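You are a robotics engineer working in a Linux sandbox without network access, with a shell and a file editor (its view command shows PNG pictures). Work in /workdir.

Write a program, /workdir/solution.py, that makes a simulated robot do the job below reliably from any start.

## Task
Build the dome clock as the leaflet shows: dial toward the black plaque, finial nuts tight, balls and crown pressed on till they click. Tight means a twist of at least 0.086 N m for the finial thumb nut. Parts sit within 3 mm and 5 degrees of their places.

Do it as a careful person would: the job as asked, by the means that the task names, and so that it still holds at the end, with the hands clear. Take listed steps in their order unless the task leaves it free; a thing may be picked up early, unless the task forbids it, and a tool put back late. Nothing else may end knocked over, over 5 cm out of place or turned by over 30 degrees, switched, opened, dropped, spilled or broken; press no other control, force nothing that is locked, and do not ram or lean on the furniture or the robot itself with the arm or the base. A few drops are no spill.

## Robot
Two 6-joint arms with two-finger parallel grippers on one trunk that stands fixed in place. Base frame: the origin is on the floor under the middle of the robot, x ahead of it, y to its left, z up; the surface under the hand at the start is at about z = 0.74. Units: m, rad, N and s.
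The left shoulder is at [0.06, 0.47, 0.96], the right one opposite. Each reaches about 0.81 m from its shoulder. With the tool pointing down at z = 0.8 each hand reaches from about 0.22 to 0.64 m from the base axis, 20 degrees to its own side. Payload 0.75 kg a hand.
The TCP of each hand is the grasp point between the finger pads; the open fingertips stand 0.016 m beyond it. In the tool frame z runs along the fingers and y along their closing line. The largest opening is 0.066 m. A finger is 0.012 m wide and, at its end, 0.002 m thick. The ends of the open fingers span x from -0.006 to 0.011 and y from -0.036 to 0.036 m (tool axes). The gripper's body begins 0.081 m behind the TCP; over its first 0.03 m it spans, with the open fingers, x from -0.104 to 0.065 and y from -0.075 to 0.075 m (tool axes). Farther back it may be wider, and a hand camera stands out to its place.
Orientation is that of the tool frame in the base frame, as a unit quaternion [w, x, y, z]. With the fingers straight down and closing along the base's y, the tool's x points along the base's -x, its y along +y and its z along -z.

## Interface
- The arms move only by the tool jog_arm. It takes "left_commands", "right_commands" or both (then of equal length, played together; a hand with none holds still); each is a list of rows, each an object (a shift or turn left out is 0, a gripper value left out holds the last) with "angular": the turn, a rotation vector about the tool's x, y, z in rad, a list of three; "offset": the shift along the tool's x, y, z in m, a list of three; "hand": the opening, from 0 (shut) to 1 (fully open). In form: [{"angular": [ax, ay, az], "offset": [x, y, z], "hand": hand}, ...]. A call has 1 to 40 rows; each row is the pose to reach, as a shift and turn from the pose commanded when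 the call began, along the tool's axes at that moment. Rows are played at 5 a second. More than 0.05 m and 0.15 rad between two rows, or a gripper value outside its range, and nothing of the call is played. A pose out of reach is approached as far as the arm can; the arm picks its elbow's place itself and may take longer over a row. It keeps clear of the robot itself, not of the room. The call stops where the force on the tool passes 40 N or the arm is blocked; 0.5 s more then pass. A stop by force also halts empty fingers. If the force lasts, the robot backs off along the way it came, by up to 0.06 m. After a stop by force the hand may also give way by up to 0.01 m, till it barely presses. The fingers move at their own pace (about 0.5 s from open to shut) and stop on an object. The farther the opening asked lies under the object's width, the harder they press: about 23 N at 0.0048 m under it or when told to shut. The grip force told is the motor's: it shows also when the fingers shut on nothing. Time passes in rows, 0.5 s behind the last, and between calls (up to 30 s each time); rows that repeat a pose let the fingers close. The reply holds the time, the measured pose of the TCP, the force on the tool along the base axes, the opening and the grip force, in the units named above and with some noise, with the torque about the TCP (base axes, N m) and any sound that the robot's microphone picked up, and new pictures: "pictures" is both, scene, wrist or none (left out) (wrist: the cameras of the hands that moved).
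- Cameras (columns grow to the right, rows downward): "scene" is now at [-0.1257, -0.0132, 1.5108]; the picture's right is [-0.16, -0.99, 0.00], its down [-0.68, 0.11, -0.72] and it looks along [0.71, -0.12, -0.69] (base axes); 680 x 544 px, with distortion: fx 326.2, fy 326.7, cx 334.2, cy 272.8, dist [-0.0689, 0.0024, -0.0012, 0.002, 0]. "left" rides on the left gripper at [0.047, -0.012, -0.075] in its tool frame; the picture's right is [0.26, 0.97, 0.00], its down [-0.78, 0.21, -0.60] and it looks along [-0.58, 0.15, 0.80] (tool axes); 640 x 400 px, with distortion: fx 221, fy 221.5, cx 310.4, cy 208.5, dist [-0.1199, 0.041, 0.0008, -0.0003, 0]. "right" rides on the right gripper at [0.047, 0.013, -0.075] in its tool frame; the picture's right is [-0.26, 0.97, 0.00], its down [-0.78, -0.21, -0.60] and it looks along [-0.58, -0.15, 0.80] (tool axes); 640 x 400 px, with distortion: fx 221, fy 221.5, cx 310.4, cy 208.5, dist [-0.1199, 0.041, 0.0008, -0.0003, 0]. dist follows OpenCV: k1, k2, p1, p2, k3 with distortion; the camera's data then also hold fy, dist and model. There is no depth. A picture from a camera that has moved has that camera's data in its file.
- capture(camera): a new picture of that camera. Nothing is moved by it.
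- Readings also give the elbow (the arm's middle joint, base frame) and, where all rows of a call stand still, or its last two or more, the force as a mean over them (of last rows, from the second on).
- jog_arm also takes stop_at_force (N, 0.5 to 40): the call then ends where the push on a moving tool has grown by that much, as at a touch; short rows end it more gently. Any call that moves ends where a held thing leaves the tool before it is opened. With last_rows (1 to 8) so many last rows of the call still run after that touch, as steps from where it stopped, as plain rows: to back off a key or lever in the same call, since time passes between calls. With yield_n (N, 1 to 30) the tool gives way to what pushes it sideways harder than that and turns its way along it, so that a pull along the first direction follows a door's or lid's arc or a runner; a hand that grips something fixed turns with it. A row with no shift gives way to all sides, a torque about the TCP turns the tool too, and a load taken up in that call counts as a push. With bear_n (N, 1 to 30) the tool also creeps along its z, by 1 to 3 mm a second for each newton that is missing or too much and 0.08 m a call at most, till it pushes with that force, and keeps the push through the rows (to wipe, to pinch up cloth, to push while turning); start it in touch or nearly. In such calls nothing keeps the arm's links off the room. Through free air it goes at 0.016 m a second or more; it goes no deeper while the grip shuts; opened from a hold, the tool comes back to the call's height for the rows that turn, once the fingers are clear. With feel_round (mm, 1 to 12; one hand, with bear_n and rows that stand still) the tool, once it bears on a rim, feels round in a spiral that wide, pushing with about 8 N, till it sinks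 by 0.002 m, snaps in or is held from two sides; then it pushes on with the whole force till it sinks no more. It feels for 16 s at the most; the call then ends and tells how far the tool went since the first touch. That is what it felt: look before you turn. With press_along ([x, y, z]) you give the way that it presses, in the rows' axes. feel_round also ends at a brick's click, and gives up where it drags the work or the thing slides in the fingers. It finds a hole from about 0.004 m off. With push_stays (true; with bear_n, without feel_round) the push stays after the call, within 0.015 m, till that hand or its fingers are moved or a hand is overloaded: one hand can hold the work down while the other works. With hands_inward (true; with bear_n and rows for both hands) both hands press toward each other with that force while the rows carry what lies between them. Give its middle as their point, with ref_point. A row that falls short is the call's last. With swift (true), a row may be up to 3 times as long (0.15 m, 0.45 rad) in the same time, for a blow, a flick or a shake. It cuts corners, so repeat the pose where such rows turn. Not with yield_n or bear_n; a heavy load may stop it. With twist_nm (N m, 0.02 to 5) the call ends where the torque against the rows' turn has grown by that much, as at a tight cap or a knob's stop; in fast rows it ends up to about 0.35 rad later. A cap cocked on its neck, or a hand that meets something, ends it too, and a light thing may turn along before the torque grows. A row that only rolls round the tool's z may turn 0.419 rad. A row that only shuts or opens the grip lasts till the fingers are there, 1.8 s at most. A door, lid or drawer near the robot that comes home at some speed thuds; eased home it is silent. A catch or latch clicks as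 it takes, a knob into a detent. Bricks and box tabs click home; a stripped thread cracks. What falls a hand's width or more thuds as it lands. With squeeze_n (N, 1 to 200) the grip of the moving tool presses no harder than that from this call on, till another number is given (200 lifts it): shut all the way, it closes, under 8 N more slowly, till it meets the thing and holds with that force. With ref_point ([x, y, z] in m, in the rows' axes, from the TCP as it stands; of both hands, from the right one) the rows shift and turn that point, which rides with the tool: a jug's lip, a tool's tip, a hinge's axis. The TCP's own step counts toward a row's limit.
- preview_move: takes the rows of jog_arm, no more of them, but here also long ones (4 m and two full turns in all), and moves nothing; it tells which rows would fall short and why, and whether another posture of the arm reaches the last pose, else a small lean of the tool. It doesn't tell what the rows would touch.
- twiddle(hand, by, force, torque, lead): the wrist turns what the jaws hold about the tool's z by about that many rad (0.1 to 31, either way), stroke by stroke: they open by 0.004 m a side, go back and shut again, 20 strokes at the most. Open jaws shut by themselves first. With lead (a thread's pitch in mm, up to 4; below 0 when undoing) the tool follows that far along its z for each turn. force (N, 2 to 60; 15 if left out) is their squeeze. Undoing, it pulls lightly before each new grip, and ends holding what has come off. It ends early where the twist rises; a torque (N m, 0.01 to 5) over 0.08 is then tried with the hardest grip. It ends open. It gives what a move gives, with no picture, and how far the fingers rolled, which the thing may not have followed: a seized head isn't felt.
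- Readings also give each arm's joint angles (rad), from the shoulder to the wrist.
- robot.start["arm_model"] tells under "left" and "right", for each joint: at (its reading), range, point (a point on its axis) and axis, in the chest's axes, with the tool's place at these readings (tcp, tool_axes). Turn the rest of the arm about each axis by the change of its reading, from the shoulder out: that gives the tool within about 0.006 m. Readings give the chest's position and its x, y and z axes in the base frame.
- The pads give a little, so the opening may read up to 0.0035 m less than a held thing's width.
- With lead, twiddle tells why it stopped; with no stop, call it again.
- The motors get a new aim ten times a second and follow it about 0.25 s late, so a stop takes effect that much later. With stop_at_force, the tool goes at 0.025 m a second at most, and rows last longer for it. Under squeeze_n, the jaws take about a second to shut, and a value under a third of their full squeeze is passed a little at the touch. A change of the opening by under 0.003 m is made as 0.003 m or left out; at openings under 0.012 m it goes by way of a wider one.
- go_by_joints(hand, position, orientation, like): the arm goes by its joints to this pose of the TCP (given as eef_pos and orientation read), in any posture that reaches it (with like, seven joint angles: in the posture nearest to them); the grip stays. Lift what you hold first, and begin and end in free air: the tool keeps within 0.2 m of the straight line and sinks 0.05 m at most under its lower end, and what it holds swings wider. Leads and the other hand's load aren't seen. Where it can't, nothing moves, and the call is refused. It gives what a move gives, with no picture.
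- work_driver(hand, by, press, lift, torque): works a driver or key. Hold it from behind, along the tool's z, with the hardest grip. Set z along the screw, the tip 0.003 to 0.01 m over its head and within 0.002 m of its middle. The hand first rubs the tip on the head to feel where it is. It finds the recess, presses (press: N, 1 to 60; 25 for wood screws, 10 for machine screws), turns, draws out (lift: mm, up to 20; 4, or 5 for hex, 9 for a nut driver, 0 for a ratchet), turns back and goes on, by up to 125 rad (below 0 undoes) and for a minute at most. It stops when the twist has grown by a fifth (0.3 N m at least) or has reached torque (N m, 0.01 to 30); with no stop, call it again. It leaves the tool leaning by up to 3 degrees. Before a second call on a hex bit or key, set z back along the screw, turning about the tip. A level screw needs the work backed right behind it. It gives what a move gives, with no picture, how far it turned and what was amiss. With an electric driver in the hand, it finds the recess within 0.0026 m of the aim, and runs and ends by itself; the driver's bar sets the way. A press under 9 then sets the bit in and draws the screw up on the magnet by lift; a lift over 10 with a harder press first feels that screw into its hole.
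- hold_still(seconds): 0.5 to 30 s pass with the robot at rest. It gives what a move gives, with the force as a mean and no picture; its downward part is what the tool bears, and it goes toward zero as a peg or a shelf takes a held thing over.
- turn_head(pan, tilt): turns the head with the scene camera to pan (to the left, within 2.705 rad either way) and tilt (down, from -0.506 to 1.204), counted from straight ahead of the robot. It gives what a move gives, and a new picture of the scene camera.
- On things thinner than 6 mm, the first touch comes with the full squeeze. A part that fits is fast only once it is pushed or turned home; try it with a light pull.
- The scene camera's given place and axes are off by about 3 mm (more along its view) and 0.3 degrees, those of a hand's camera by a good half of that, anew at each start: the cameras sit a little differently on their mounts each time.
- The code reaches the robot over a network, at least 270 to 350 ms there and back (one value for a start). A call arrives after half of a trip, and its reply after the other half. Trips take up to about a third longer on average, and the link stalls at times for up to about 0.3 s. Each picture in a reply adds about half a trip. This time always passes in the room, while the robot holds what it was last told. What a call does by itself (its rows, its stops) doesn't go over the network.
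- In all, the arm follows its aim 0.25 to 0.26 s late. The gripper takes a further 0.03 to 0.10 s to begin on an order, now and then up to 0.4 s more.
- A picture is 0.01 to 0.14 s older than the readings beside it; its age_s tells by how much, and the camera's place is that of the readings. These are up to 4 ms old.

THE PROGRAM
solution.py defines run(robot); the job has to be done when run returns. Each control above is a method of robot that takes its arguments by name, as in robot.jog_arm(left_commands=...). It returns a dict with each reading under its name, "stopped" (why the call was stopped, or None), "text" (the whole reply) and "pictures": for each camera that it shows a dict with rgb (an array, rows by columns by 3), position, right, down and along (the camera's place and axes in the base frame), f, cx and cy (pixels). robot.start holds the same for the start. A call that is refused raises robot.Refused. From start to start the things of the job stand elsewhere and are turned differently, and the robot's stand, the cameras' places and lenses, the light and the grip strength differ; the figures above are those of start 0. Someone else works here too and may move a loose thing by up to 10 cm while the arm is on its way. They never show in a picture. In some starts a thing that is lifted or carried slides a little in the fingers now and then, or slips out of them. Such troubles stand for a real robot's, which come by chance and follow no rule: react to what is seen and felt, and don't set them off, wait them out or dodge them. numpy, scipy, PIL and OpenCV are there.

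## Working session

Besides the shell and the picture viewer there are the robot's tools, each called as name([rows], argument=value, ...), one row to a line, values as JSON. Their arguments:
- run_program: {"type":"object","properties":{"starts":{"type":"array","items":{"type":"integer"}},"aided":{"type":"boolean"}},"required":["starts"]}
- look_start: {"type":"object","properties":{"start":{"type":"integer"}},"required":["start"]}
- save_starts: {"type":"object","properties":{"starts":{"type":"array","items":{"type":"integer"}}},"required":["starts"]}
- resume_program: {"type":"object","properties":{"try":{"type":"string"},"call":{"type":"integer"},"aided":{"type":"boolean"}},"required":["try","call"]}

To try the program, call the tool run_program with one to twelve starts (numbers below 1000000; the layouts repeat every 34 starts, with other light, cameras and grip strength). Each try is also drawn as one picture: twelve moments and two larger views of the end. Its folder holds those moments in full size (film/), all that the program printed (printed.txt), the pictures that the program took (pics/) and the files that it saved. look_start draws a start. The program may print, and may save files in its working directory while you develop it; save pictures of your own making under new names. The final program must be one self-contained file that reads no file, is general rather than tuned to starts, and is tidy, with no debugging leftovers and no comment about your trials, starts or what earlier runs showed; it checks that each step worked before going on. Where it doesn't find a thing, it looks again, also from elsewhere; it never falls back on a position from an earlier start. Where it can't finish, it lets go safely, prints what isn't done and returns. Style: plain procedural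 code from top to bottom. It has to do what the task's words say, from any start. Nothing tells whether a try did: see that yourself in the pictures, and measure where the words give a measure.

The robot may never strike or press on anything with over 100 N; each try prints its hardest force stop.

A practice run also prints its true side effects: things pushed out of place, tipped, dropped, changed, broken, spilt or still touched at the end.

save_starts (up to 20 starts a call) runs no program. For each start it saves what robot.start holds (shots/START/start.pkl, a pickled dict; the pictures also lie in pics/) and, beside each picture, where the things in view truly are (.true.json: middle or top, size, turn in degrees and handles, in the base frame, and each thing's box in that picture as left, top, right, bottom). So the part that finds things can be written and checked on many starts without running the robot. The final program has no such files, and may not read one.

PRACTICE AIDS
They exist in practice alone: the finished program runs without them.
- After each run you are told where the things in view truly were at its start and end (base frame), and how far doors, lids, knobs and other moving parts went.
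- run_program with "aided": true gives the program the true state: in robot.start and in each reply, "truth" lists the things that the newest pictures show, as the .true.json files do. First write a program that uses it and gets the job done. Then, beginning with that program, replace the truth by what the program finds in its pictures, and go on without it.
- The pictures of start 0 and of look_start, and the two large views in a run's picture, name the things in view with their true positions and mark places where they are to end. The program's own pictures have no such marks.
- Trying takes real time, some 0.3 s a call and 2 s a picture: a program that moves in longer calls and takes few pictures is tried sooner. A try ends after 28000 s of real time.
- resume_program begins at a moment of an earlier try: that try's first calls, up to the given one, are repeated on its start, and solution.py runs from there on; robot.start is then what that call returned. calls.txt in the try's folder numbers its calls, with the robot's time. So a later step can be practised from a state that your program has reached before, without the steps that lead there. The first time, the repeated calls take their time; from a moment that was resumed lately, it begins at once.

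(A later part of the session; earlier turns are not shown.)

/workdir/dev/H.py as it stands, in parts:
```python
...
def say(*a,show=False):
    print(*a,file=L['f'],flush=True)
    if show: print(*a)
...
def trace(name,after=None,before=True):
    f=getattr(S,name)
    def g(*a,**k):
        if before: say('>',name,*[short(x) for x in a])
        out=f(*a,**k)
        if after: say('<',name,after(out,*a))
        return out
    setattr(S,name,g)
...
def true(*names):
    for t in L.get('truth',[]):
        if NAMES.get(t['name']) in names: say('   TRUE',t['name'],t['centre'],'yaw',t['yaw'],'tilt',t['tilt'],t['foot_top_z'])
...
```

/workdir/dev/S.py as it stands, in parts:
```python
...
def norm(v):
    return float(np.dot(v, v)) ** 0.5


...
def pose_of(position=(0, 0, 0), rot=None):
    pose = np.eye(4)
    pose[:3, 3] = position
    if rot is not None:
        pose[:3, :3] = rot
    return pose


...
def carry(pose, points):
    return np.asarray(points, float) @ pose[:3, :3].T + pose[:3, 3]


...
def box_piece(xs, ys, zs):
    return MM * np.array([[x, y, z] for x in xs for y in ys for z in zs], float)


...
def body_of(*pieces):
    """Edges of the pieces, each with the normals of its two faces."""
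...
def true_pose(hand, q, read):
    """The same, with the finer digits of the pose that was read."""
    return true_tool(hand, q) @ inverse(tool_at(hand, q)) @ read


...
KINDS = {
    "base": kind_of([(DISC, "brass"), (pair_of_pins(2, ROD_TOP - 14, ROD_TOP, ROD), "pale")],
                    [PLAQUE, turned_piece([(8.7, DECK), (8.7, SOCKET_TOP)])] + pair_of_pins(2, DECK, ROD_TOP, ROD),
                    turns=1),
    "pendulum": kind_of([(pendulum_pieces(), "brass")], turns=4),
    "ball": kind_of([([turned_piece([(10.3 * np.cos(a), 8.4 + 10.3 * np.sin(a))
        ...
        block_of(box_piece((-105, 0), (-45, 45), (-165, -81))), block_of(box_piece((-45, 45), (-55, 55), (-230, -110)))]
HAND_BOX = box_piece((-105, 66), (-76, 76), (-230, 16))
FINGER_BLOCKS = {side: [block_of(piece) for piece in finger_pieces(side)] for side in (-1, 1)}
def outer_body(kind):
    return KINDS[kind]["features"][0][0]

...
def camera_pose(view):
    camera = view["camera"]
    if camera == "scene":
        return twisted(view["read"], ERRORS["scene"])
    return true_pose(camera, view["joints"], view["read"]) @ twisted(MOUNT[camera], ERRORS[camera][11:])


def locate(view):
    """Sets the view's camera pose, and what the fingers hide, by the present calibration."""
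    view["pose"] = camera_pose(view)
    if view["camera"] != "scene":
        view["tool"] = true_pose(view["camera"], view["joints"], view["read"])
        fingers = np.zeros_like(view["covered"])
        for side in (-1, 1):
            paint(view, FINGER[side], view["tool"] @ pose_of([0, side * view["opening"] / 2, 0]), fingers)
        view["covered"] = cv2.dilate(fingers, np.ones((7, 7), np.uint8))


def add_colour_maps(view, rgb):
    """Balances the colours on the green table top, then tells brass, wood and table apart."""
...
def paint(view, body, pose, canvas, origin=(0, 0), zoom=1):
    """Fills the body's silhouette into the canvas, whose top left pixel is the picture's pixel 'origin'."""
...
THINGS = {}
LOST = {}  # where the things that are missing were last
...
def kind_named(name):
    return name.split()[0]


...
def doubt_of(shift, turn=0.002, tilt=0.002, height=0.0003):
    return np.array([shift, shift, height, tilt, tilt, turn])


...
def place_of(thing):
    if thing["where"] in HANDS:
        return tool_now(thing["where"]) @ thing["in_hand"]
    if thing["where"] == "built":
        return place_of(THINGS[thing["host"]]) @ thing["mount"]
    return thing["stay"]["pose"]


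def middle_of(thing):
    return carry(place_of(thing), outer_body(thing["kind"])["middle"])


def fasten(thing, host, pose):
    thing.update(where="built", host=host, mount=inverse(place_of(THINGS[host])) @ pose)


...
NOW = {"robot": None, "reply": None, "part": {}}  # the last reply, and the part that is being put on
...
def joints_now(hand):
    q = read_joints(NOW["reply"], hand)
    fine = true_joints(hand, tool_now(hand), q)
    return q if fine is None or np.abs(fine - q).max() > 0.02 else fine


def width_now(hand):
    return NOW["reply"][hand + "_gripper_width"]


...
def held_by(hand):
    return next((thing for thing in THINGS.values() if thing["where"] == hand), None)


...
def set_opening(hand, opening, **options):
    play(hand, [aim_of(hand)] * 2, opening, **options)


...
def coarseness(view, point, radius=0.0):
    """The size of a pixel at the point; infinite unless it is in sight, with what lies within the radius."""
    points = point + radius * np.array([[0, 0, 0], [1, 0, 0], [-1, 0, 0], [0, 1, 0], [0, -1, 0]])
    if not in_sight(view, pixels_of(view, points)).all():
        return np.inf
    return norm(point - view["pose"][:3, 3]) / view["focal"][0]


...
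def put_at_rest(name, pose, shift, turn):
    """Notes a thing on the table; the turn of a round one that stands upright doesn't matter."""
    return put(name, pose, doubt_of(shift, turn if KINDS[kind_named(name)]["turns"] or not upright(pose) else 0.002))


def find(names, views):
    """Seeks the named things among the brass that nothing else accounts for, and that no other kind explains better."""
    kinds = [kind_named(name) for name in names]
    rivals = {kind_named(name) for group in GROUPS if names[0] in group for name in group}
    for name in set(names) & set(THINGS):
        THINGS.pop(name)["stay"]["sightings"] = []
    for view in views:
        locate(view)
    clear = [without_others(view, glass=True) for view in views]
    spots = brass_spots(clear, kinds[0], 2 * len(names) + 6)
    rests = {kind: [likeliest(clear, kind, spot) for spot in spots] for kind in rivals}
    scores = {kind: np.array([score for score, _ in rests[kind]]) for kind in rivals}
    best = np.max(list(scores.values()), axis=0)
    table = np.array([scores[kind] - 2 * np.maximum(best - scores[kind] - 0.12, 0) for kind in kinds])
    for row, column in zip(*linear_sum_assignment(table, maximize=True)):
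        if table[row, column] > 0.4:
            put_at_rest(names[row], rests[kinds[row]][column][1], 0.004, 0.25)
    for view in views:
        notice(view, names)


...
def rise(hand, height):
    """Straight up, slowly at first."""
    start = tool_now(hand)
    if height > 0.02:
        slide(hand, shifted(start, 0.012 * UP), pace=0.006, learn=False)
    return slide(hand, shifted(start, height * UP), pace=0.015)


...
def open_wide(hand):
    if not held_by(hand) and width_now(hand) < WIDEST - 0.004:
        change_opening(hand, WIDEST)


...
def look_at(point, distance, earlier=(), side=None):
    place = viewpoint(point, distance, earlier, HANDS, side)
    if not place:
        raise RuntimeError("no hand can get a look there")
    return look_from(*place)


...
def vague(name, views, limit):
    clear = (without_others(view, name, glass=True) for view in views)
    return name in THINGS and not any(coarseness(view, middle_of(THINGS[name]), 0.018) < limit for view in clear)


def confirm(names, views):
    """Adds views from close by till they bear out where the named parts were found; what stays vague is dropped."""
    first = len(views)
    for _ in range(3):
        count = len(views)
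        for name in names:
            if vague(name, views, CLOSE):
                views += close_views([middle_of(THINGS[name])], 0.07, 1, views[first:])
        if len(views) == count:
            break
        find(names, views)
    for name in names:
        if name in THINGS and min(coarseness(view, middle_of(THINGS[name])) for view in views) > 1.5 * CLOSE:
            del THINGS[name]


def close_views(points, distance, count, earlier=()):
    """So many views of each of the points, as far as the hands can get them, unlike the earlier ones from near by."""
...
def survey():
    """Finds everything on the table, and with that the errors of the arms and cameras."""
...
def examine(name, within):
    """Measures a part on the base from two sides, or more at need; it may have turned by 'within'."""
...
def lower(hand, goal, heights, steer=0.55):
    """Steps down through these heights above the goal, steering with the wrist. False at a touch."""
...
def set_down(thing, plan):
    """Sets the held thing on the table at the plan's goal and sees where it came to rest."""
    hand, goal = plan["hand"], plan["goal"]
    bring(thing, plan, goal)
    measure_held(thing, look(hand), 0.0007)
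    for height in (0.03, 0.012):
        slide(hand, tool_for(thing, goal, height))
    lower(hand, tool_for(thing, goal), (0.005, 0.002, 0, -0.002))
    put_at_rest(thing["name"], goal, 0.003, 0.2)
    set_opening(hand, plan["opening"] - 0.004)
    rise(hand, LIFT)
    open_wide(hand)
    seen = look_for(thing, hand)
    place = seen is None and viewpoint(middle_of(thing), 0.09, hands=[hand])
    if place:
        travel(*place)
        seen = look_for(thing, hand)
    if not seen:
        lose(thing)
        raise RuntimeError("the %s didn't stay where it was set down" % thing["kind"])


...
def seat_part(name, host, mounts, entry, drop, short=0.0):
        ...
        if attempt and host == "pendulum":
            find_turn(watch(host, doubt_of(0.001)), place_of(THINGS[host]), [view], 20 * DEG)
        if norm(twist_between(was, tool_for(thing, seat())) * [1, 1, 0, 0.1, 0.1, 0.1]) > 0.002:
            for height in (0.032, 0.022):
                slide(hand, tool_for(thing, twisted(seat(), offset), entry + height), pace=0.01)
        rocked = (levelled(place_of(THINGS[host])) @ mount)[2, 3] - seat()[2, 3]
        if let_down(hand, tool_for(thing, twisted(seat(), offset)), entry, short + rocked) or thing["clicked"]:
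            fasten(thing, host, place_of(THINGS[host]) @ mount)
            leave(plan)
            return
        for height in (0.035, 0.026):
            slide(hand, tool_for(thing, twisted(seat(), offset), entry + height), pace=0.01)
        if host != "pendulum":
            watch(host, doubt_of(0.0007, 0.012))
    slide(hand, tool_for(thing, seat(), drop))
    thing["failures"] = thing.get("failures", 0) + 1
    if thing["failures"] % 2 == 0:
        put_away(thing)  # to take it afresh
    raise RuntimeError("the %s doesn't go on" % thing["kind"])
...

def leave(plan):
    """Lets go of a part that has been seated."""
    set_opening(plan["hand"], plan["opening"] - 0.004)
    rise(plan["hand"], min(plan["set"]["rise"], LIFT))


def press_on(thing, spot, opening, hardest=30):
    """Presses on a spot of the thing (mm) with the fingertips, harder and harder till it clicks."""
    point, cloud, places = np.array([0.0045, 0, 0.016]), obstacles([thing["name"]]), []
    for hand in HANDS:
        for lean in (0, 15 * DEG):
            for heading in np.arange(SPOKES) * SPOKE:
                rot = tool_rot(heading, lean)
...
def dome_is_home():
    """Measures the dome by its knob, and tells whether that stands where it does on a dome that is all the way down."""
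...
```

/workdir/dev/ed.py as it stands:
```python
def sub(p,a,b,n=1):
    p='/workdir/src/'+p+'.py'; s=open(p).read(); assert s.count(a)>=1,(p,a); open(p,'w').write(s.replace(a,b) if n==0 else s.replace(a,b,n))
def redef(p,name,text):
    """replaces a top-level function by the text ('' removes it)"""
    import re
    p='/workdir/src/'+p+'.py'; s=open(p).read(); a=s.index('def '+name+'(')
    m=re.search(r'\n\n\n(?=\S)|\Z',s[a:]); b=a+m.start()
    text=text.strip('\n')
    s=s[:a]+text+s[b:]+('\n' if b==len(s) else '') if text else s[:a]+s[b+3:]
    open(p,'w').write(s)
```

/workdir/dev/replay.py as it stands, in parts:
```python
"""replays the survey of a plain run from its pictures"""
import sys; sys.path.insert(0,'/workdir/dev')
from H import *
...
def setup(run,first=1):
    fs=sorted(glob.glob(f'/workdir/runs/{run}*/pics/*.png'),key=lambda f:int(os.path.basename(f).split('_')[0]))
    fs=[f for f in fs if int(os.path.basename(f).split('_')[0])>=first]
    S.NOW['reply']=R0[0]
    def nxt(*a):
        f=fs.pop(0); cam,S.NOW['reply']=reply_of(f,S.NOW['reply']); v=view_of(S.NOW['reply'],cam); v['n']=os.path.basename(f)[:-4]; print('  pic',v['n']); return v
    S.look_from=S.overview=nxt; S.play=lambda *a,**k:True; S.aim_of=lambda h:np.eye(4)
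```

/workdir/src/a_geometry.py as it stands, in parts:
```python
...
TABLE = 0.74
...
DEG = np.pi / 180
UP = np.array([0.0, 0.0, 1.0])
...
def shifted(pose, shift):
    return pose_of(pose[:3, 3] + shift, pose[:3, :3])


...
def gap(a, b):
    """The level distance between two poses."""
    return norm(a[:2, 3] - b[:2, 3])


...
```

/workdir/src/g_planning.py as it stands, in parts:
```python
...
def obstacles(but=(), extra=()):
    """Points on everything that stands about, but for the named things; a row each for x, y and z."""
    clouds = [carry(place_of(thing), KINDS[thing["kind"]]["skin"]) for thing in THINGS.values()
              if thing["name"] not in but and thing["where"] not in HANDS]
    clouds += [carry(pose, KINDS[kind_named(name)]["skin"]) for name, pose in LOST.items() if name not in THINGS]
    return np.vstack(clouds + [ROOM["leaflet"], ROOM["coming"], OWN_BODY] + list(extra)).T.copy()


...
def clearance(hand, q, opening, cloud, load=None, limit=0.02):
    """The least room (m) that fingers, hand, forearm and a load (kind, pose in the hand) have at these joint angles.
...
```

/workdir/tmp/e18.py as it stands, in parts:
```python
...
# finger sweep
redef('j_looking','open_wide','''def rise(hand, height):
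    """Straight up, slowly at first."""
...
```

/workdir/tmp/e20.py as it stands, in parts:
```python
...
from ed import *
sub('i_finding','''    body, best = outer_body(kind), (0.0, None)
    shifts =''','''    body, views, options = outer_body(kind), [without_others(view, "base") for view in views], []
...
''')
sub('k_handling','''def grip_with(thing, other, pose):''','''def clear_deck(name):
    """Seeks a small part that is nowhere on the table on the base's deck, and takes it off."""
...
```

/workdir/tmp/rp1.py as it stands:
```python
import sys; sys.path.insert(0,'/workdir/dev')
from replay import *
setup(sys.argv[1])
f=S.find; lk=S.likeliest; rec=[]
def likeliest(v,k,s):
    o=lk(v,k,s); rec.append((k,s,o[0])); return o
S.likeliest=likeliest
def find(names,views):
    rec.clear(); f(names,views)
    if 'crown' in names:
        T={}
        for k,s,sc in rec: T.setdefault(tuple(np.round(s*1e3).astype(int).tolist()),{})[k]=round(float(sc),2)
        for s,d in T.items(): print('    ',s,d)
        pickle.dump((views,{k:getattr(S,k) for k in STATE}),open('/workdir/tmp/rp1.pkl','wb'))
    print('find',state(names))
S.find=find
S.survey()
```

View /workdir/tmp/v.png

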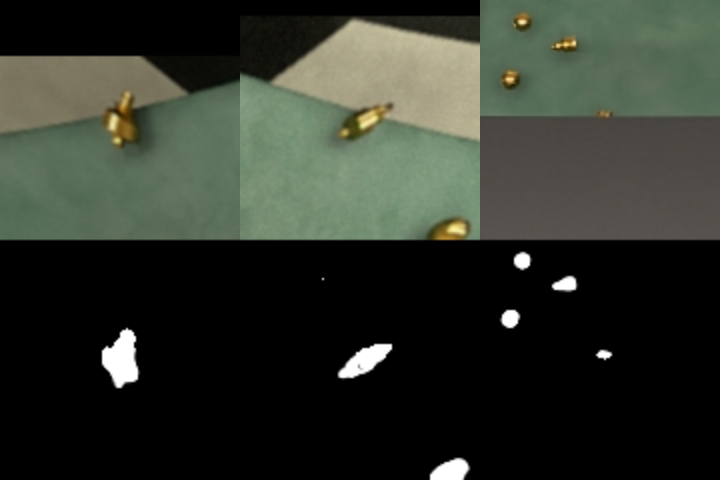

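```bash
cd /workdir/dev; cat > /tmp/e1.py <<'E'
import sys; sys.path.insert(0,'/workdir/dev')
from ed import *
sub('c_parts','''HAND_BOX = ''','''PLATE = body_of(box_piece((30, 171), (-700, 700), (795, 855)))  # the robot's stand, in the base frame
HAND_BOX = ''')
redef('d_vision','locate','''
def locate(view):
    """Sets the view's camera pose, and what the robot's stand or the fingers hide, by the present calibration."""
    view["pose"], covered = camera_pose(view), np.zeros_like(view["covered"])
    if view["camera"] == "scene":
        paint(view, PLATE, np.eye(4), covered)
    else:
        view["tool"] = true_pose(view["camera"], view["joints"], view["read"])
        for side in (-1, 1):
            paint(view, FINGER[side], view["tool"] @ pose_of([0, side * view["opening"] / 2, 0]), covered)
    view["covered"] = cv2.dilate(covered, np.ones((7, 7), np.uint8))
''')
redef('k_handling','leave','''
def leave(plan):
    """Lets go of a thing with the arm at ease and the fingers as wide as there is room for, so as not to lift it."""
    hand, opening, cloud = plan["hand"], plan["opening"] - 0.004, obstacles()
    for wider in np.minimum(opening + MM * np.arange(4, 21, 4), WIDEST):
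        if min(clearance(hand, q, wider, cloud) for q in [joints_now(hand)] + plan["set"]["path"][1:3]) < 0.004:
            break
        opening = wider
    rest(hand)
    set_opening(hand, opening)
    rise(hand, min(plan["set"]["rise"], LIFT))
''')
sub('k_handling','''    set_opening(hand, plan["opening"] - 0.004)
    rise(hand, LIFT)
    open_wide(hand)
''','''    leave(plan)
    open_wide(hand)
''')
E
python /tmp/e1.py; python -c "import du,H"; grep -n "def joints_along" -A14 ../src/g_planning.py
cat > ../tmp/rp3.py <<'E'
import sys; sys.path.insert(0,'/workdir/dev')
from replay import *
import io,contextlib
setup(sys.argv[1])
f=S.find; lk=S.likeliest; rec=[]; out={}
def likeliest(v,k,s):
    o=lk(v,k,s); rec.append((k,s,o[0],min(S.coarseness(w,carry(o[1],S.outer_body(k)['middle']),.018) for w in v)<=S.CLOSE)); return o
S.likeliest=likeliest
def find(names,views):
    rec.clear(); f(names,views); own=[]
    for n in names:
        if n in S.THINGS:
            r=min((r for r in rec if r[0]==S.kind_named(n)),key=lambda r:norm(r[1]-S.middle_of(S.THINGS[n])[:2])); own.append(r[1])
            out[n]='%s%.2f%s'%(n[0]+n[1]*(n[0]=='p'),r[2],'' if r[3] else '?')
    if len(names)>3:
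        rest=[r for r in rec if all(norm(r[1]-o)>.01 for o in own)]
        out['x']='| junk close %.2f far %.2f'%tuple(max([r[2] for r in rest if r[3]==c],default=0) for c in (True,False))
S.find=find
with contextlib.redirect_stdout(io.StringIO()):
    try: S.survey()
    except Exception as e: out['e']=repr(e)[:60]
print(sys.argv[1],*out.values())
E
cd ..; time (ls runs | grep -E '^04[47]_' | OMP_NUM_THREADS=1 xargs -P2 -n1 python tmp/rp3.py)
```

```text
94:def joints_along(hand, poses, near=None):
95-    """Joint angles for the poses in turn, in one posture, or None where that can't be."""
96-    path = []
97-    for pose in poses:
98-        q = true_joints(hand, pose, path[-1] if path else near)
99-        if strain(q) == np.inf or (path and np.abs(q - path[-1]).max() > 0.9):
100-            return None
101-        path.append(q)
102-    return path
103-
104-
105-def way_room(hand, stops, opening, cloud, load, enough):
106-    """The least room along a way by the joints; close to its ends less is asked for."""
107-    least = np.inf
108-    ends = [true_tool(hand, stops[k])[:3, 3] for k in (0, -1)]
044_start412 pi0.84 pi0.83 pl0.78 m0.88 pe0.72 d0.87 b1.16 b1.14 b1.12 b1.11 n0.95 n1.04 c1.01 | junk close 0.05 far 0.49
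044_start413 pi0.81 pi0.82 pl0.76? m0.73 pe0.75 d0.87 b1.19 b1.16 b1.12 b0.81 n0.99 n1.06 c0.98 | junk close 0.16 far 0.34
044_start415 pi0.84 pi0.83 pl0.78? m0.85 pe0.85 d0.90 b1.20 b1.17 b1.15 b1.06 n0.96 n0.96 c0.85 | junk close 0.19 far 0.44
044_start416 pi0.84 pi0.84 pl0.77? m0.71 pe0.83 d0.82 b1.18 b1.18 b1.16 b1.09 n1.12 n1.00 c1.06 | junk close 0.16 far 0.44
044_start414 pi0.70 pi0.81 pl0.72? m0.80 pe0.80 d0.90 b1.19 b1.13 b0.65 b1.17 n1.05 n0.93 c1.04 | junk close 0.18 far 0.46
044_start417 pi0.83 pi0.83 pl0.72? m0.80 pe0.82 d0.88 b1.19 b1.18 b1.10 b1.09 n0.96 n0.96 c0.83 | junk close -0.27 far 0.50
044_start418 pi0.81 pi0.82 pl0.79? m0.75 pe0.70 d0.84 b1.15 b1.09 b0.93 b1.05 n1.02 n0.98 c0.96 | junk close 0.08 far 0.44
044_start419 pi0.82 pi0.81 pl0.76? m0.87 pe0.68 d0.81 b1.22 b1.16 b1.11 b1.00 n1.03 n0.78 c0.98 | junk close 0.09 far 0.55
044_start420 pi0.83 pi0.82 pl0.75? m0.80 pe0.82 d0.82 b1.21 b1.20 b1.17 b1.16 n0.91 n0.90 c1.04? | junk close -0.40 far 0.35
044_start421 pi0.82 pi0.73 pl0.73? m0.90 pe0.64 d0.89 b1.16 b1.16 b1.14 b1.13 n0.94 n1.05 c0.97 | junk close -0.09 far 0.49
044_start422 pi0.83 pi0.85 pl0.67? m0.67 pe0.68 d0.87 b1.15 b1.08 b1.08 b1.02 n1.00 n0.90 c0.99 | junk close -0.14 far 0.63
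044_start423 pi0.79 pi0.79 pl0.73? m0.87 pe0.73 d0.86 b1.16 b1.10 b1.02 b0.89 n1.08 n0.99 c0.97 | junk close 0.15 far 0.48
047_start424 pi0.87 pi0.82 pl0.70? m0.85 pe0.72 d0.86 b1.18 b1.17 b1.16 b1.15 n1.02 n0.95 c1.04 | junk close 0.00 far 0.42
Still running in the background as job /tmp/bash_jobs.1000/c3a18e0399f9 (pid 17766).
```

```bash
cd /workdir/dev; cat > /tmp/e2.py <<'E'
import sys; sys.path.insert(0,'/workdir/dev')
from ed import *
sub('i_finding','''    for row, column in zip(*linear_sum_assignment(table, maximize=True)):
        if table[row, column] > 0.4:
            put_at_rest(names[row], rests[kinds[row]][column][1], 0.004, 0.25)
''','''    near = [min(coarseness(view, np.r_[spot, TABLE]) for view in views) < 1.5 * CLOSE for spot in spots]
    weak = (table < 0.62) & np.array(near, bool) & (names[0] in GROUPS[-1])
    for row, column in zip(*linear_sum_assignment(table - 0.25 * weak, maximize=True)):
        if table[row, column] > 0.4:
            put_at_rest(names[row], rests[kinds[row]][column][1], 0.004, 0.25)["weak"] = weak[row, column]
''')
sub('i_finding','''    """Seeks the named things among the brass that nothing else accounts for, and that no other kind explains better."""
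''','''    """Seeks the named things among the brass that nothing else accounts for, and that no other kind explains better.

    A small part that matches poorly though it was seen from close by is a weak find.
    """
''')
redef('j_looking','confirm','''
def confirm(names, views, strict):
    """Adds views from close by till they bear out where the named parts were found.

    What stays vague is dropped, and with 'strict' so are the weak finds.
    """
    first = len(views)
    for _ in range(4):
        count = len(views)
        for name in names:
            if vague(name, views, CLOSE):
                views += close_views([middle_of(THINGS[name])], 0.07, 1, views[first:])
        if len(views) == count:
            break
        find(names, views)
    for thing in [THINGS[name] for name in names if name in THINGS]:
        if strict and thing["weak"] or min(coarseness(view, middle_of(thing)) for view in views) > 1.5 * CLOSE:
            del THINGS[thing["name"]]
''')
sub('j_looking','confirm(names, views)\n','confirm(names, views, stage < 3)\n')
redef('j_looking','sits','''
def sits(thing, heights=(0.0,), needed=1):
    """True if so many close views show the round part where it was put on the clock, or at one of these heights."""
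    views, features, spread = [], [(outer_body(thing["kind"]), "any")], doubt_of(0.001, 0.002, 0.01, 0.001)
    for _ in range(needed + 2):
        views.append(look_at(middle_of(thing), 0.07, views))
        poses = [shifted(place_of(thing), height * UP) for height in heights]
        needed -= any(fit(views[-1], features, pose, spread, (3, 2, 2))["share"] > 0.6 for pose in poses)
        if not needed:
            return True
    return False


def seek_in_seat(thing):
    """Looks whether a part that has slipped from the fingers over its seat has fallen into it."""
    name, (host, mount, short) = thing["name"], thing.pop("seat")
    if name in THINGS or gap(LOST[name] * [[1], [1], [0], [1]], place_of(THINGS[host]) @ mount * [[1], [1], [0], [1]]) > 0.015:
        return
    THINGS[name] = thing
    fasten(thing, host, place_of(THINGS[host]) @ mount)
    try:
        there = examine(name, 20 * DEG) if KINDS[thing["kind"]]["turns"] else sits(thing, (0, short), 2)
    except RuntimeError:
        there = False
    if not there:
        del THINGS[name]
''')
E
grep -n "def gap" -A4 ../src/a_geometry.py; cat /tmp/bash_jobs.1000/c3a18e0399f9/stdout | tail -14
```

```text
112:def gap(a, b):
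113-    """The level distance between two poses."""
114-    return norm(a[:2, 3] - b[:2, 3])
115-
116-
044_start413 pi0.81 pi0.82 pl0.76? m0.73 pe0.75 d0.87 b1.19 b1.16 b1.12 b0.81 n0.99 n1.06 c0.98 | junk close 0.16 far 0.34
044_start415 pi0.84 pi0.83 pl0.78? m0.85 pe0.85 d0.90 b1.20 b1.17 b1.15 b1.06 n0.96 n0.96 c0.85 | junk close 0.19 far 0.44
044_start416 pi0.84 pi0.84 pl0.77? m0.71 pe0.83 d0.82 b1.18 b1.18 b1.16 b1.09 n1.12 n1.00 c1.06 | junk close 0.16 far 0.44
044_start414 pi0.70 pi0.81 pl0.72? m0.80 pe0.80 d0.90 b1.19 b1.13 b0.65 b1.17 n1.05 n0.93 c1.04 | junk close 0.18 far 0.46
044_start417 pi0.83 pi0.83 pl0.72? m0.80 pe0.82 d0.88 b1.19 b1.18 b1.10 b1.09 n0.96 n0.96 c0.83 | junk close -0.27 far 0.50
044_start418 pi0.81 pi0.82 pl0.79? m0.75 pe0.70 d0.84 b1.15 b1.09 b0.93 b1.05 n1.02 n0.98 c0.96 | junk close 0.08 far 0.44
044_start419 pi0.82 pi0.81 pl0.76? m0.87 pe0.68 d0.81 b1.22 b1.16 b1.11 b1.00 n1.03 n0.78 c0.98 | junk close 0.09 far 0.55
044_start420 pi0.83 pi0.82 pl0.75? m0.80 pe0.82 d0.82 b1.21 b1.20 b1.17 b1.16 n0.91 n0.90 c1.04? | junk close -0.40 far 0.35
044_start421 pi0.82 pi0.73 pl0.73? m0.90 pe0.64 d0.89 b1.16 b1.16 b1.14 b1.13 n0.94 n1.05 c0.97 | junk close -0.09 far 0.49
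044_start422 pi0.83 pi0.85 pl0.67? m0.67 pe0.68 d0.87 b1.15 b1.08 b1.08 b1.02 n1.00 n0.90 c0.99 | junk close -0.14 far 0.63
044_start423 pi0.79 pi0.79 pl0.73? m0.87 pe0.73 d0.86 b1.16 b1.10 b1.02 b0.89 n1.08 n0.99 c0.97 | junk close 0.15 far 0.48
047_start424 pi0.87 pi0.82 pl0.70? m0.85 pe0.72 d0.86 b1.18 b1.17 b1.16 b1.15 n1.02 n0.95 c1.04 | junk close 0.00 far 0.42
047_start425 pi0.83 pi0.83 pl0.74? m0.82 pe0.74? d0.82 b1.20 b1.18 b1.14 b0.99 n1.11 n0.95 c0.99 | junk close -0.27 far 0.49
047_start426 pi0.82 pi0.82 pl0.78? m0.76 pe0.82 d0.89 b1.20 b1.19 b1.14 b1.11 n1.03 n0.90 c0.64? | junk close 0.02 far 0.48 RuntimeError('the base is no longer where it was')
```

```bash
kill -- -$(cat /tmp/bash_jobs.1000/c3a18e0399f9/pid); cd /workdir/dev; python - <<'E'
s=open('/tmp/e2.py').read()
a=s.index('\n\ndef seek_in_seat'); s=s[:a]+"''')\n"
s+='''
sub('m_run',"""def press_askew():""",\'\'\'def seek_in_seat(thing):
    """Looks whether a part that has slipped from the fingers over its seat has fallen into it."""
    name, (host, mount, short) = thing["name"], thing.pop("seat")
    if name in THINGS or gap(LOST[name], place_of(THINGS[host]) @ mount) > 0.015:
        return
    fasten(THINGS.setdefault(name, thing), host, place_of(THINGS[host]) @ mount)
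    try:
        if host == "pendulum":
            examine(host, 44 * DEG)
        if name == "dome":
            dome_is_home()
        elif KINDS[thing["kind"]]["turns"]:
            examine(name, 44 * DEG if name == "pendulum" else 8 * DEG)
        elif not sits(thing, (0, short), 2):
            del THINGS[name]
    except RuntimeError:
        del THINGS[name]


def press_askew():\'\'\')
sub('m_run',"""                press_askew()
""","""                if "seat" in NOW["part"]:
                    seek_in_seat(NOW["part"])
                press_askew()
""")
sub('k_handling',"""    NOW["part"], thing["clicked"], thing["tight"] = thing, False, False
""","""    NOW["part"] = thing
    thing.update(clicked=False, tight=False, seat=(host, mount, short))
""")
sub('k_handling',"""            fasten(thing, host, place_of(THINGS[host]) @ mount)
            leave(plan)
""","""            fasten(thing, host, place_of(THINGS[host]) @ mount)
            del thing["seat"]
            leave(plan)
""")
'''
open('/tmp/e2.py','w').write(s)
E
python /tmp/e2.py; cat >> H.py <<'E'
def inject_seat(kinds):
    """dev only: lets go of parts just above their seats"""
    start=int(os.getcwd().split('start')[-1]); rng=np.random.default_rng(start); todo=list(kinds); ld=S.let_down
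    say('INJECT SEAT',kinds,show=True); trace('seek_in_seat',lambda o,t:(t['name'],t['name'] in S.THINGS,true(t['kind'])))
    def l(hand,goal,entry,short):
        t=S.held_by(hand)
        if t and t['kind'] in todo:
            todo.remove(t['kind']); k=rng.integers(0,4); S.lower(hand,goal,entry+np.array([.014,.009,.004])[:k])
            say('DROP',t['name'],k,show=True); S.set_opening(hand,min(.066,width_now(hand)+.008))
        return ld(hand,goal,entry,short)
    S.let_down=l
E
python -c "import du,H"; cd ..; python tmp/unused.py; awk 'length>120' dev/S.py; grep -n "NAMES" dev/du.py | head -3; python tmp/rp1.py 047_start426 2>&1 | grep -v '^     ' | cut -c1-60,330-420 | tail -14
```

```text
unused run
local unused unload pose
51:NAMES={'clock base':'base','pendulum':'pendulum','clock pillar':'pillar','clock platform':'platform','clock movement':'movement','glass dome':'dome','pendulum ball':'ball','finial thumb nut':'nut','clock crown':'crown','clock parts board':'board','crown block':'block'}
55:        k=NAMES.get(t['name'])
  File "/workdir/tmp/rp1.py", line 17, in <module>
    S.survey()
    ~~~~~~~~^^
  File "/workdir/dev/S.py", line 2135, in survey
    search(views)
    ~~~~~~^^^^^^^
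  File "/workdir/dev/S.py", line 2118, in search
    check_front("movement")
    ~~~~~~~~~~~^^^^^^^^^^^^
  File "/workdir/dev/S.py", line 2182, in check_front
    views.append(take_in(look_at(middle_of(thing), 0.13, vie
  File "/workdir/dev/S.py", line 1891, in take_in
    raise RuntimeError("the base is no longer where it was")
RuntimeError: the base is no longer where it was
```

```bash
cd /workdir; cat solution.py; cat dev/H.py; ls runs | tail -30; wc -l src/*.py dev/S.py
```

```text
import sys; sys.path.insert(0,'/workdir/dev')
from H import *
@guarded
def run(robot):
    job(0,0,attempts=2)
"""dev harness: logs every call, keeps replies (pictures included) for later."""
import sys, time, traceback, os
sys.path.insert(0,'/workdir/dev')
from du import *
import S
L={'f':None,'n':0,'replies':[],'tag':'','t0':0,'depth':0}
def say(*a,show=False):
    print(*a,file=L['f'],flush=True)
    if show: print(*a)
def tag(t): L['tag']=t; say('##',t)
def brief(r,h):
    p=S.true_pose(h,read_joints(r,h),read_pose(r,h))
    return f"{h[0].upper()} {np.round(p[:3,3]*1000,1)} F{r[h+'_wrist_force']} T{r[h+'_wrist_torque']} w{r[h+'_gripper_width']*1000:.1f} g{r[h+'_gripper_force']}"
class Proxy:
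    def __init__(s,robot): s.robot=robot; s.start=robot.start; s.Refused=robot.Refused
    def __getattr__(s,control):
        def call(**a):
            try: r=getattr(s.robot,control)(**a)
            except s.robot.Refused as e:
                say('REFUSED',control,str(e)[:150]); L['n']+=L.get('count_refused',0); raise
            L['n']+=1
            h=a.get('hand') or ('left' if 'left_commands' in a else 'right' if 'right_commands' in a else None)
            extra=[l for l in r['text'].split('\n') if l and not l.startswith(('left_','right_','chest','head','time')) and 'joints allow' not in l]
            opts={k:v for k,v in a.items() if not k.endswith('commands') and k not in('hand','position','orientation','like') and v!='none'}
            say(f"{L['n']:4d} {r.get('time',0):6.1f}/{time.time()-L['t0']:.0f} {control[:6]}{len(a.get(str(h)+'_commands',[]))}",brief(r,h) if h and h+'_eef_pos' in r else '',opts or '',r['stopped'] or '',extra or '')
            k=dict(r,tag=L['tag'],n=L['n'],errors={c:e.copy() for c,e in S.ERRORS.items()},args=a); k.pop('text')
            if r.get('pictures'):
                k['things']={t['name']:(t['kind'],t['where'],S.place_of(t)) for t in S.THINGS.values()}
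                k['pictures']={c:dict(p,rgb=cv2.imencode('.jpg',p['rgb'][...,::-1],[cv2.IMWRITE_JPEG_QUALITY,97,cv2.IMWRITE_JPEG_SAMPLING_FACTOR,cv2.IMWRITE_JPEG_SAMPLING_FACTOR_444])[1]) for c,p in r['pictures'].items()}
            L['replies'].append(k); L['time']=r.get('time',L.get('time',0))
            if r.get('truth'): L['truth']=r['truth']
            return r
        return call
def short(x):
    if isinstance(x,dict):
        if 'name' in x: return x['name']
        if 'cost' in x and 'hand' in x:
            t=x.get('take',{}).get('tool'); u=x.get('set',{}).get('tool')
            return f"<{x['hand'][0]} c{x['cost']:.1f}"+''.join(f" lean{tilt_of(p@FLIP)/DEG:.0f}" for p in (t,u) if p is not None)+'>'
        if 'camera' in x: return 'view'+str(x.get('seen',''))
        return 'dict'
    if isinstance(x,np.ndarray): return str(np.round(x[:3,3]*1000,1))+f'y{yaw_of(x)/DEG:.1f}t{tilt_of(x)/DEG:.1f}' if x.shape==(4,4) else str(np.round(x,4)) if x.size<7 else 'arr'
    if isinstance(x,(list,tuple)): return str(list(x)) if all(isinstance(y,str) for y in x) else f'[{len(x)}]'
    if isinstance(x,float): return f'{x:.4f}'
    return '' if callable(x) else str(x)
def trace(name,after=None,before=True):
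    f=getattr(S,name)
    def g(*a,**k):
        if before: say('>',name,*[short(x) for x in a])
        out=f(*a,**k)
        if after: say('<',name,after(out,*a))
        return out
    setattr(S,name,g)
def state(names=None): return '; '.join(f"{t['name']}:{t['where'][0]} {short(place_of(t))}" for t in S.THINGS.values() if names is None or t['name'] in names)
def begin(robot,n=0):
    robot=Proxy(robot)
    L.update(f=open('log.txt','w'),n=n,replies=[],t0=time.time())
    S.NOW.update(robot=robot,reply=robot.start)
    for h in HANDS: S.ARMS[h]['aim']=read_pose(robot.start,h)
    L['replies'].append(dict(robot.start,tag='start',n=n))
    S.print=lambda *a: (say('!!',L['n'],*a,show=True), sys.exc_info()[0] not in (None,RuntimeError) and say(traceback.format_exc()[-600:],show=True))
    for n in ('take','set_down','seat_part','leave','drag','settle_base','tighten','take_stock','stand_back','search','preview','bring','clear_deck'): trace(n)
    trace('true_rest',lambda o,v,k,*a:f'{k} {len(v)} {o[0]:.2f} {short(o[1])}',False); trace('seek_on_deck',lambda o,*a:f'{o[0]:.2f} {short(o[1])}',False)
    trace('sits',lambda o,*a:o,False); trace('dome_is_home',lambda o:f"{o} {short(S.THINGS['dome']['mount'])}",False)
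    trace('press_on',lambda o,t,*a:t['clicked']); trace('examine_ball',lambda o,n:state([n])); trace('ball_pose',lambda o,*a:f'{short(o[0])} {o[1]:.2f}',False); trace('examine',lambda o,*a:short(place_of(o)))
    trace('check_front',lambda o,n:state([n])); trace('front_evidence',lambda o,*a:'%.2f'%o,False)
    trace('notice',lambda o,*a:' '.join(x.replace(' ','') for x in o),False)
    trace('measure_held',lambda o,t,*a:f"{o} {short(t['in_hand'])}",False)
    trace('find',lambda o,n,v:state(n),False); trace('find_turn',lambda o,t,*a:f"{o} {short(place_of(t))}",False)
    trace('refit',lambda o,t,*a:f"{o} {short(place_of(t))}",False); trace('find_rods',lambda o,*a:state(['base']),False)
    trace('let_down',lambda o,h,g,e,s:f"{o} miss {np.round(miss(h,g)*1e3,1)} short {s*1e3:.1f} q3 {joints_now(h)[2]:.2f}"); trace('lower',lambda o,h,g,*a:f"{o} miss {np.round(miss(h,g)*1e3,1)}",False)
    return robot
def end():
    pickle.dump(L['replies'],open('log.pkl','wb')); say('calls %d sim %.0f real %.0f'%(L['n'],L.get('time',0),time.time()-L['t0']),show=True)
STATE=('LOST','THINGS','STAYS','DOUBT','ERRORS','ARMS','ROOM','COLOUR_GAIN')
def checkpoint(name):
    pickle.dump((L['n'],{k:getattr(S,k) for k in STATE}),open(f'ck_{name}.pkl','wb')); say('CHECKPOINT',name,L['n'],'|',state())
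def restore(path):
    n,d=pickle.load(open(path,'rb')); L['n']=n
    for k,v in d.items():
        o=getattr(S,k)
        if isinstance(o,list): o[:]=v
        else: o.clear(); o.update(v)
def guarded(f):
    def run(robot):
        robot=begin(robot)
        try: f(robot)
        except Exception: say(traceback.format_exc()[-700:],show=True)
        finally: end()
    return run
def job(first=0,last=99,attempts=None):
    if attempts: S.ATTEMPTS=attempts
    for k,(title,step) in enumerate(S.STEPS):
        if first<=k<=last:
            tag(title)
            if not S.carry_out(title,step):
                say('FAILED at',title,show=True); checkpoint('fail'); return
            checkpoint(str(k))
def replies(run):
    R=pickle.load(open(glob.glob(f'/workdir/runs/{run}*/log.pkl')[0],'rb'))
    return {r['n']:r for r in R}
def view_at(R,n,cam=None,errors=True):
    r=R[n]; cam=cam or list(r['pictures'])[0]; p=r['pictures'][cam]
    if p['rgb'].ndim<3: p['rgb']=cv2.imdecode(p['rgb'],1)[...,::-1]
    if errors and 'errors' in r:
        for c,e in r['errors'].items(): S.ERRORS[c]=e.copy()
    v=view_of(r,cam); v['n']=n; v['tag']=r['tag']; v['things']=r.get('things'); return v
def ori(az,lean=0): return rot_z(az*DEG)@rot_y(-lean*DEG)@FLIP[:3,:3]
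def true(*names):
    for t in L.get('truth',[]):
        if NAMES.get(t['name']) in names: say('   TRUE',t['name'],t['centre'],'yaw',t['yaw'],'tilt',t['tilt'],t['foot_top_z'])
def inject(count=3,kinds=('pendulum','pillar','platform','nut','movement','crown')):
    """dev only: lets go of some parts at lift or in mid travel, to exercise the recoveries"""
    start=int(os.getcwd().split('start')[-1]); rng=np.random.default_rng(start)
    todo={kinds[(start+k*(1+start//6%2))%len(kinds)]:rng.choice(['lift','way']) for k in range(count)}
    say('INJECT',{k:str(v) for k,v in todo.items()},show=True)
    rise,swing=S.rise,S.swing
    def due(hand,when):
        t=S.held_by(hand)
        if t and todo.get(t['kind'])==when: del todo[t['kind']]; return True
    def drop(hand): say('DROP',short(tool_now(hand))); S.set_opening(hand,min(.066,width_now(hand)+.008))
    def r(hand,height):
        if due(hand,'lift'): rise(hand,rng.uniform(.03,.08)); drop(hand)
        return rise(hand,height)
    def s(hand,q):
        if due(hand,'way'): here=joints_now(hand); swing(hand,here+(q-here)*rng.uniform(.15,.6)); drop(hand)
        return swing(hand,q)
    S.rise,S.swing=r,s
def inject_deck(kinds):
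    """dev only: drops parts on the base's deck"""
    start=int(os.getcwd().split('start')[-1]); rng=np.random.default_rng(start); todo=dict(kinds); bring=S.bring
    say('INJECT DECK',kinds,show=True)
    def b(thing,plan,goal):
        k=thing['kind']
        if k in todo and goal[2,3]>TABLE+.03 and len(S.built(k))>=todo[k]:
            del todo[k]; base=place_of(THINGS['base'])
            goals=[g for a in (65,90,115,245,270,295) for g in S.all_round(base@pose_of([.047*np.cos(a*DEG),.047*np.sin(a*DEG),.031]))]
            p=S.plan_carry(thing,None,goals,LIFT)
            if p:
                bring(thing,p,p['goal'])
                for h in (.04,.015,.004): S.slide(p['hand'],S.tool_for(thing,p['goal'],h))
                say('DROP'); S.set_opening(p['hand'],width_now(p['hand'])+.008)
        return bring(thing,plan,goal)
    S.bring=b
def inject_seat(kinds):
    """dev only: lets go of parts just above their seats"""
    start=int(os.getcwd().split('start')[-1]); rng=np.random.default_rng(start); todo=list(kinds); ld=S.let_down
    say('INJECT SEAT',kinds,show=True); trace('seek_in_seat',lambda o,t:(t['name'],t['name'] in S.THINGS,true(t['kind'])))
    def l(hand,goal,entry,short):
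        t=S.held_by(hand)
        if t and t['kind'] in todo:
            todo.remove(t['kind']); k=rng.integers(0,4); S.lower(hand,goal,entry+np.array([.014,.009,.004])[:k])
            say('DROP',t['name'],k,show=True); S.set_opening(hand,min(.066,width_now(hand)+.008))
        return ld(hand,goal,entry,short)
    S.let_down=l
045_start416
045_start420
046_start374
046_start376
046_start380
046_start381
046_start384
046_start385
046_start387
046_start391
046_start398
046_start413
046_start416
046_start420
047_start424
047_start425
047_start426
047_start427
047_start428
047_start429
047_start430
047_start431
047_start432
047_start433
047_start434
047_start435
048_start427
049_start427
050_start427
051_start426
   188 src/a_geometry.py
    85 src/b_arm.py
   100 src/c_parts.py
   251 src/d_vision.py
   254 src/e_world.py
   234 src/f_motion.py
   168 src/g_planning.py
   212 src/h_grips.py
   384 src/i_finding.py
   379 src/j_looking.py
   341 src/k_handling.py
   542 src/l_steps.py
   102 src/m_run.py
  3240 dev/S.py
  6480 total
```

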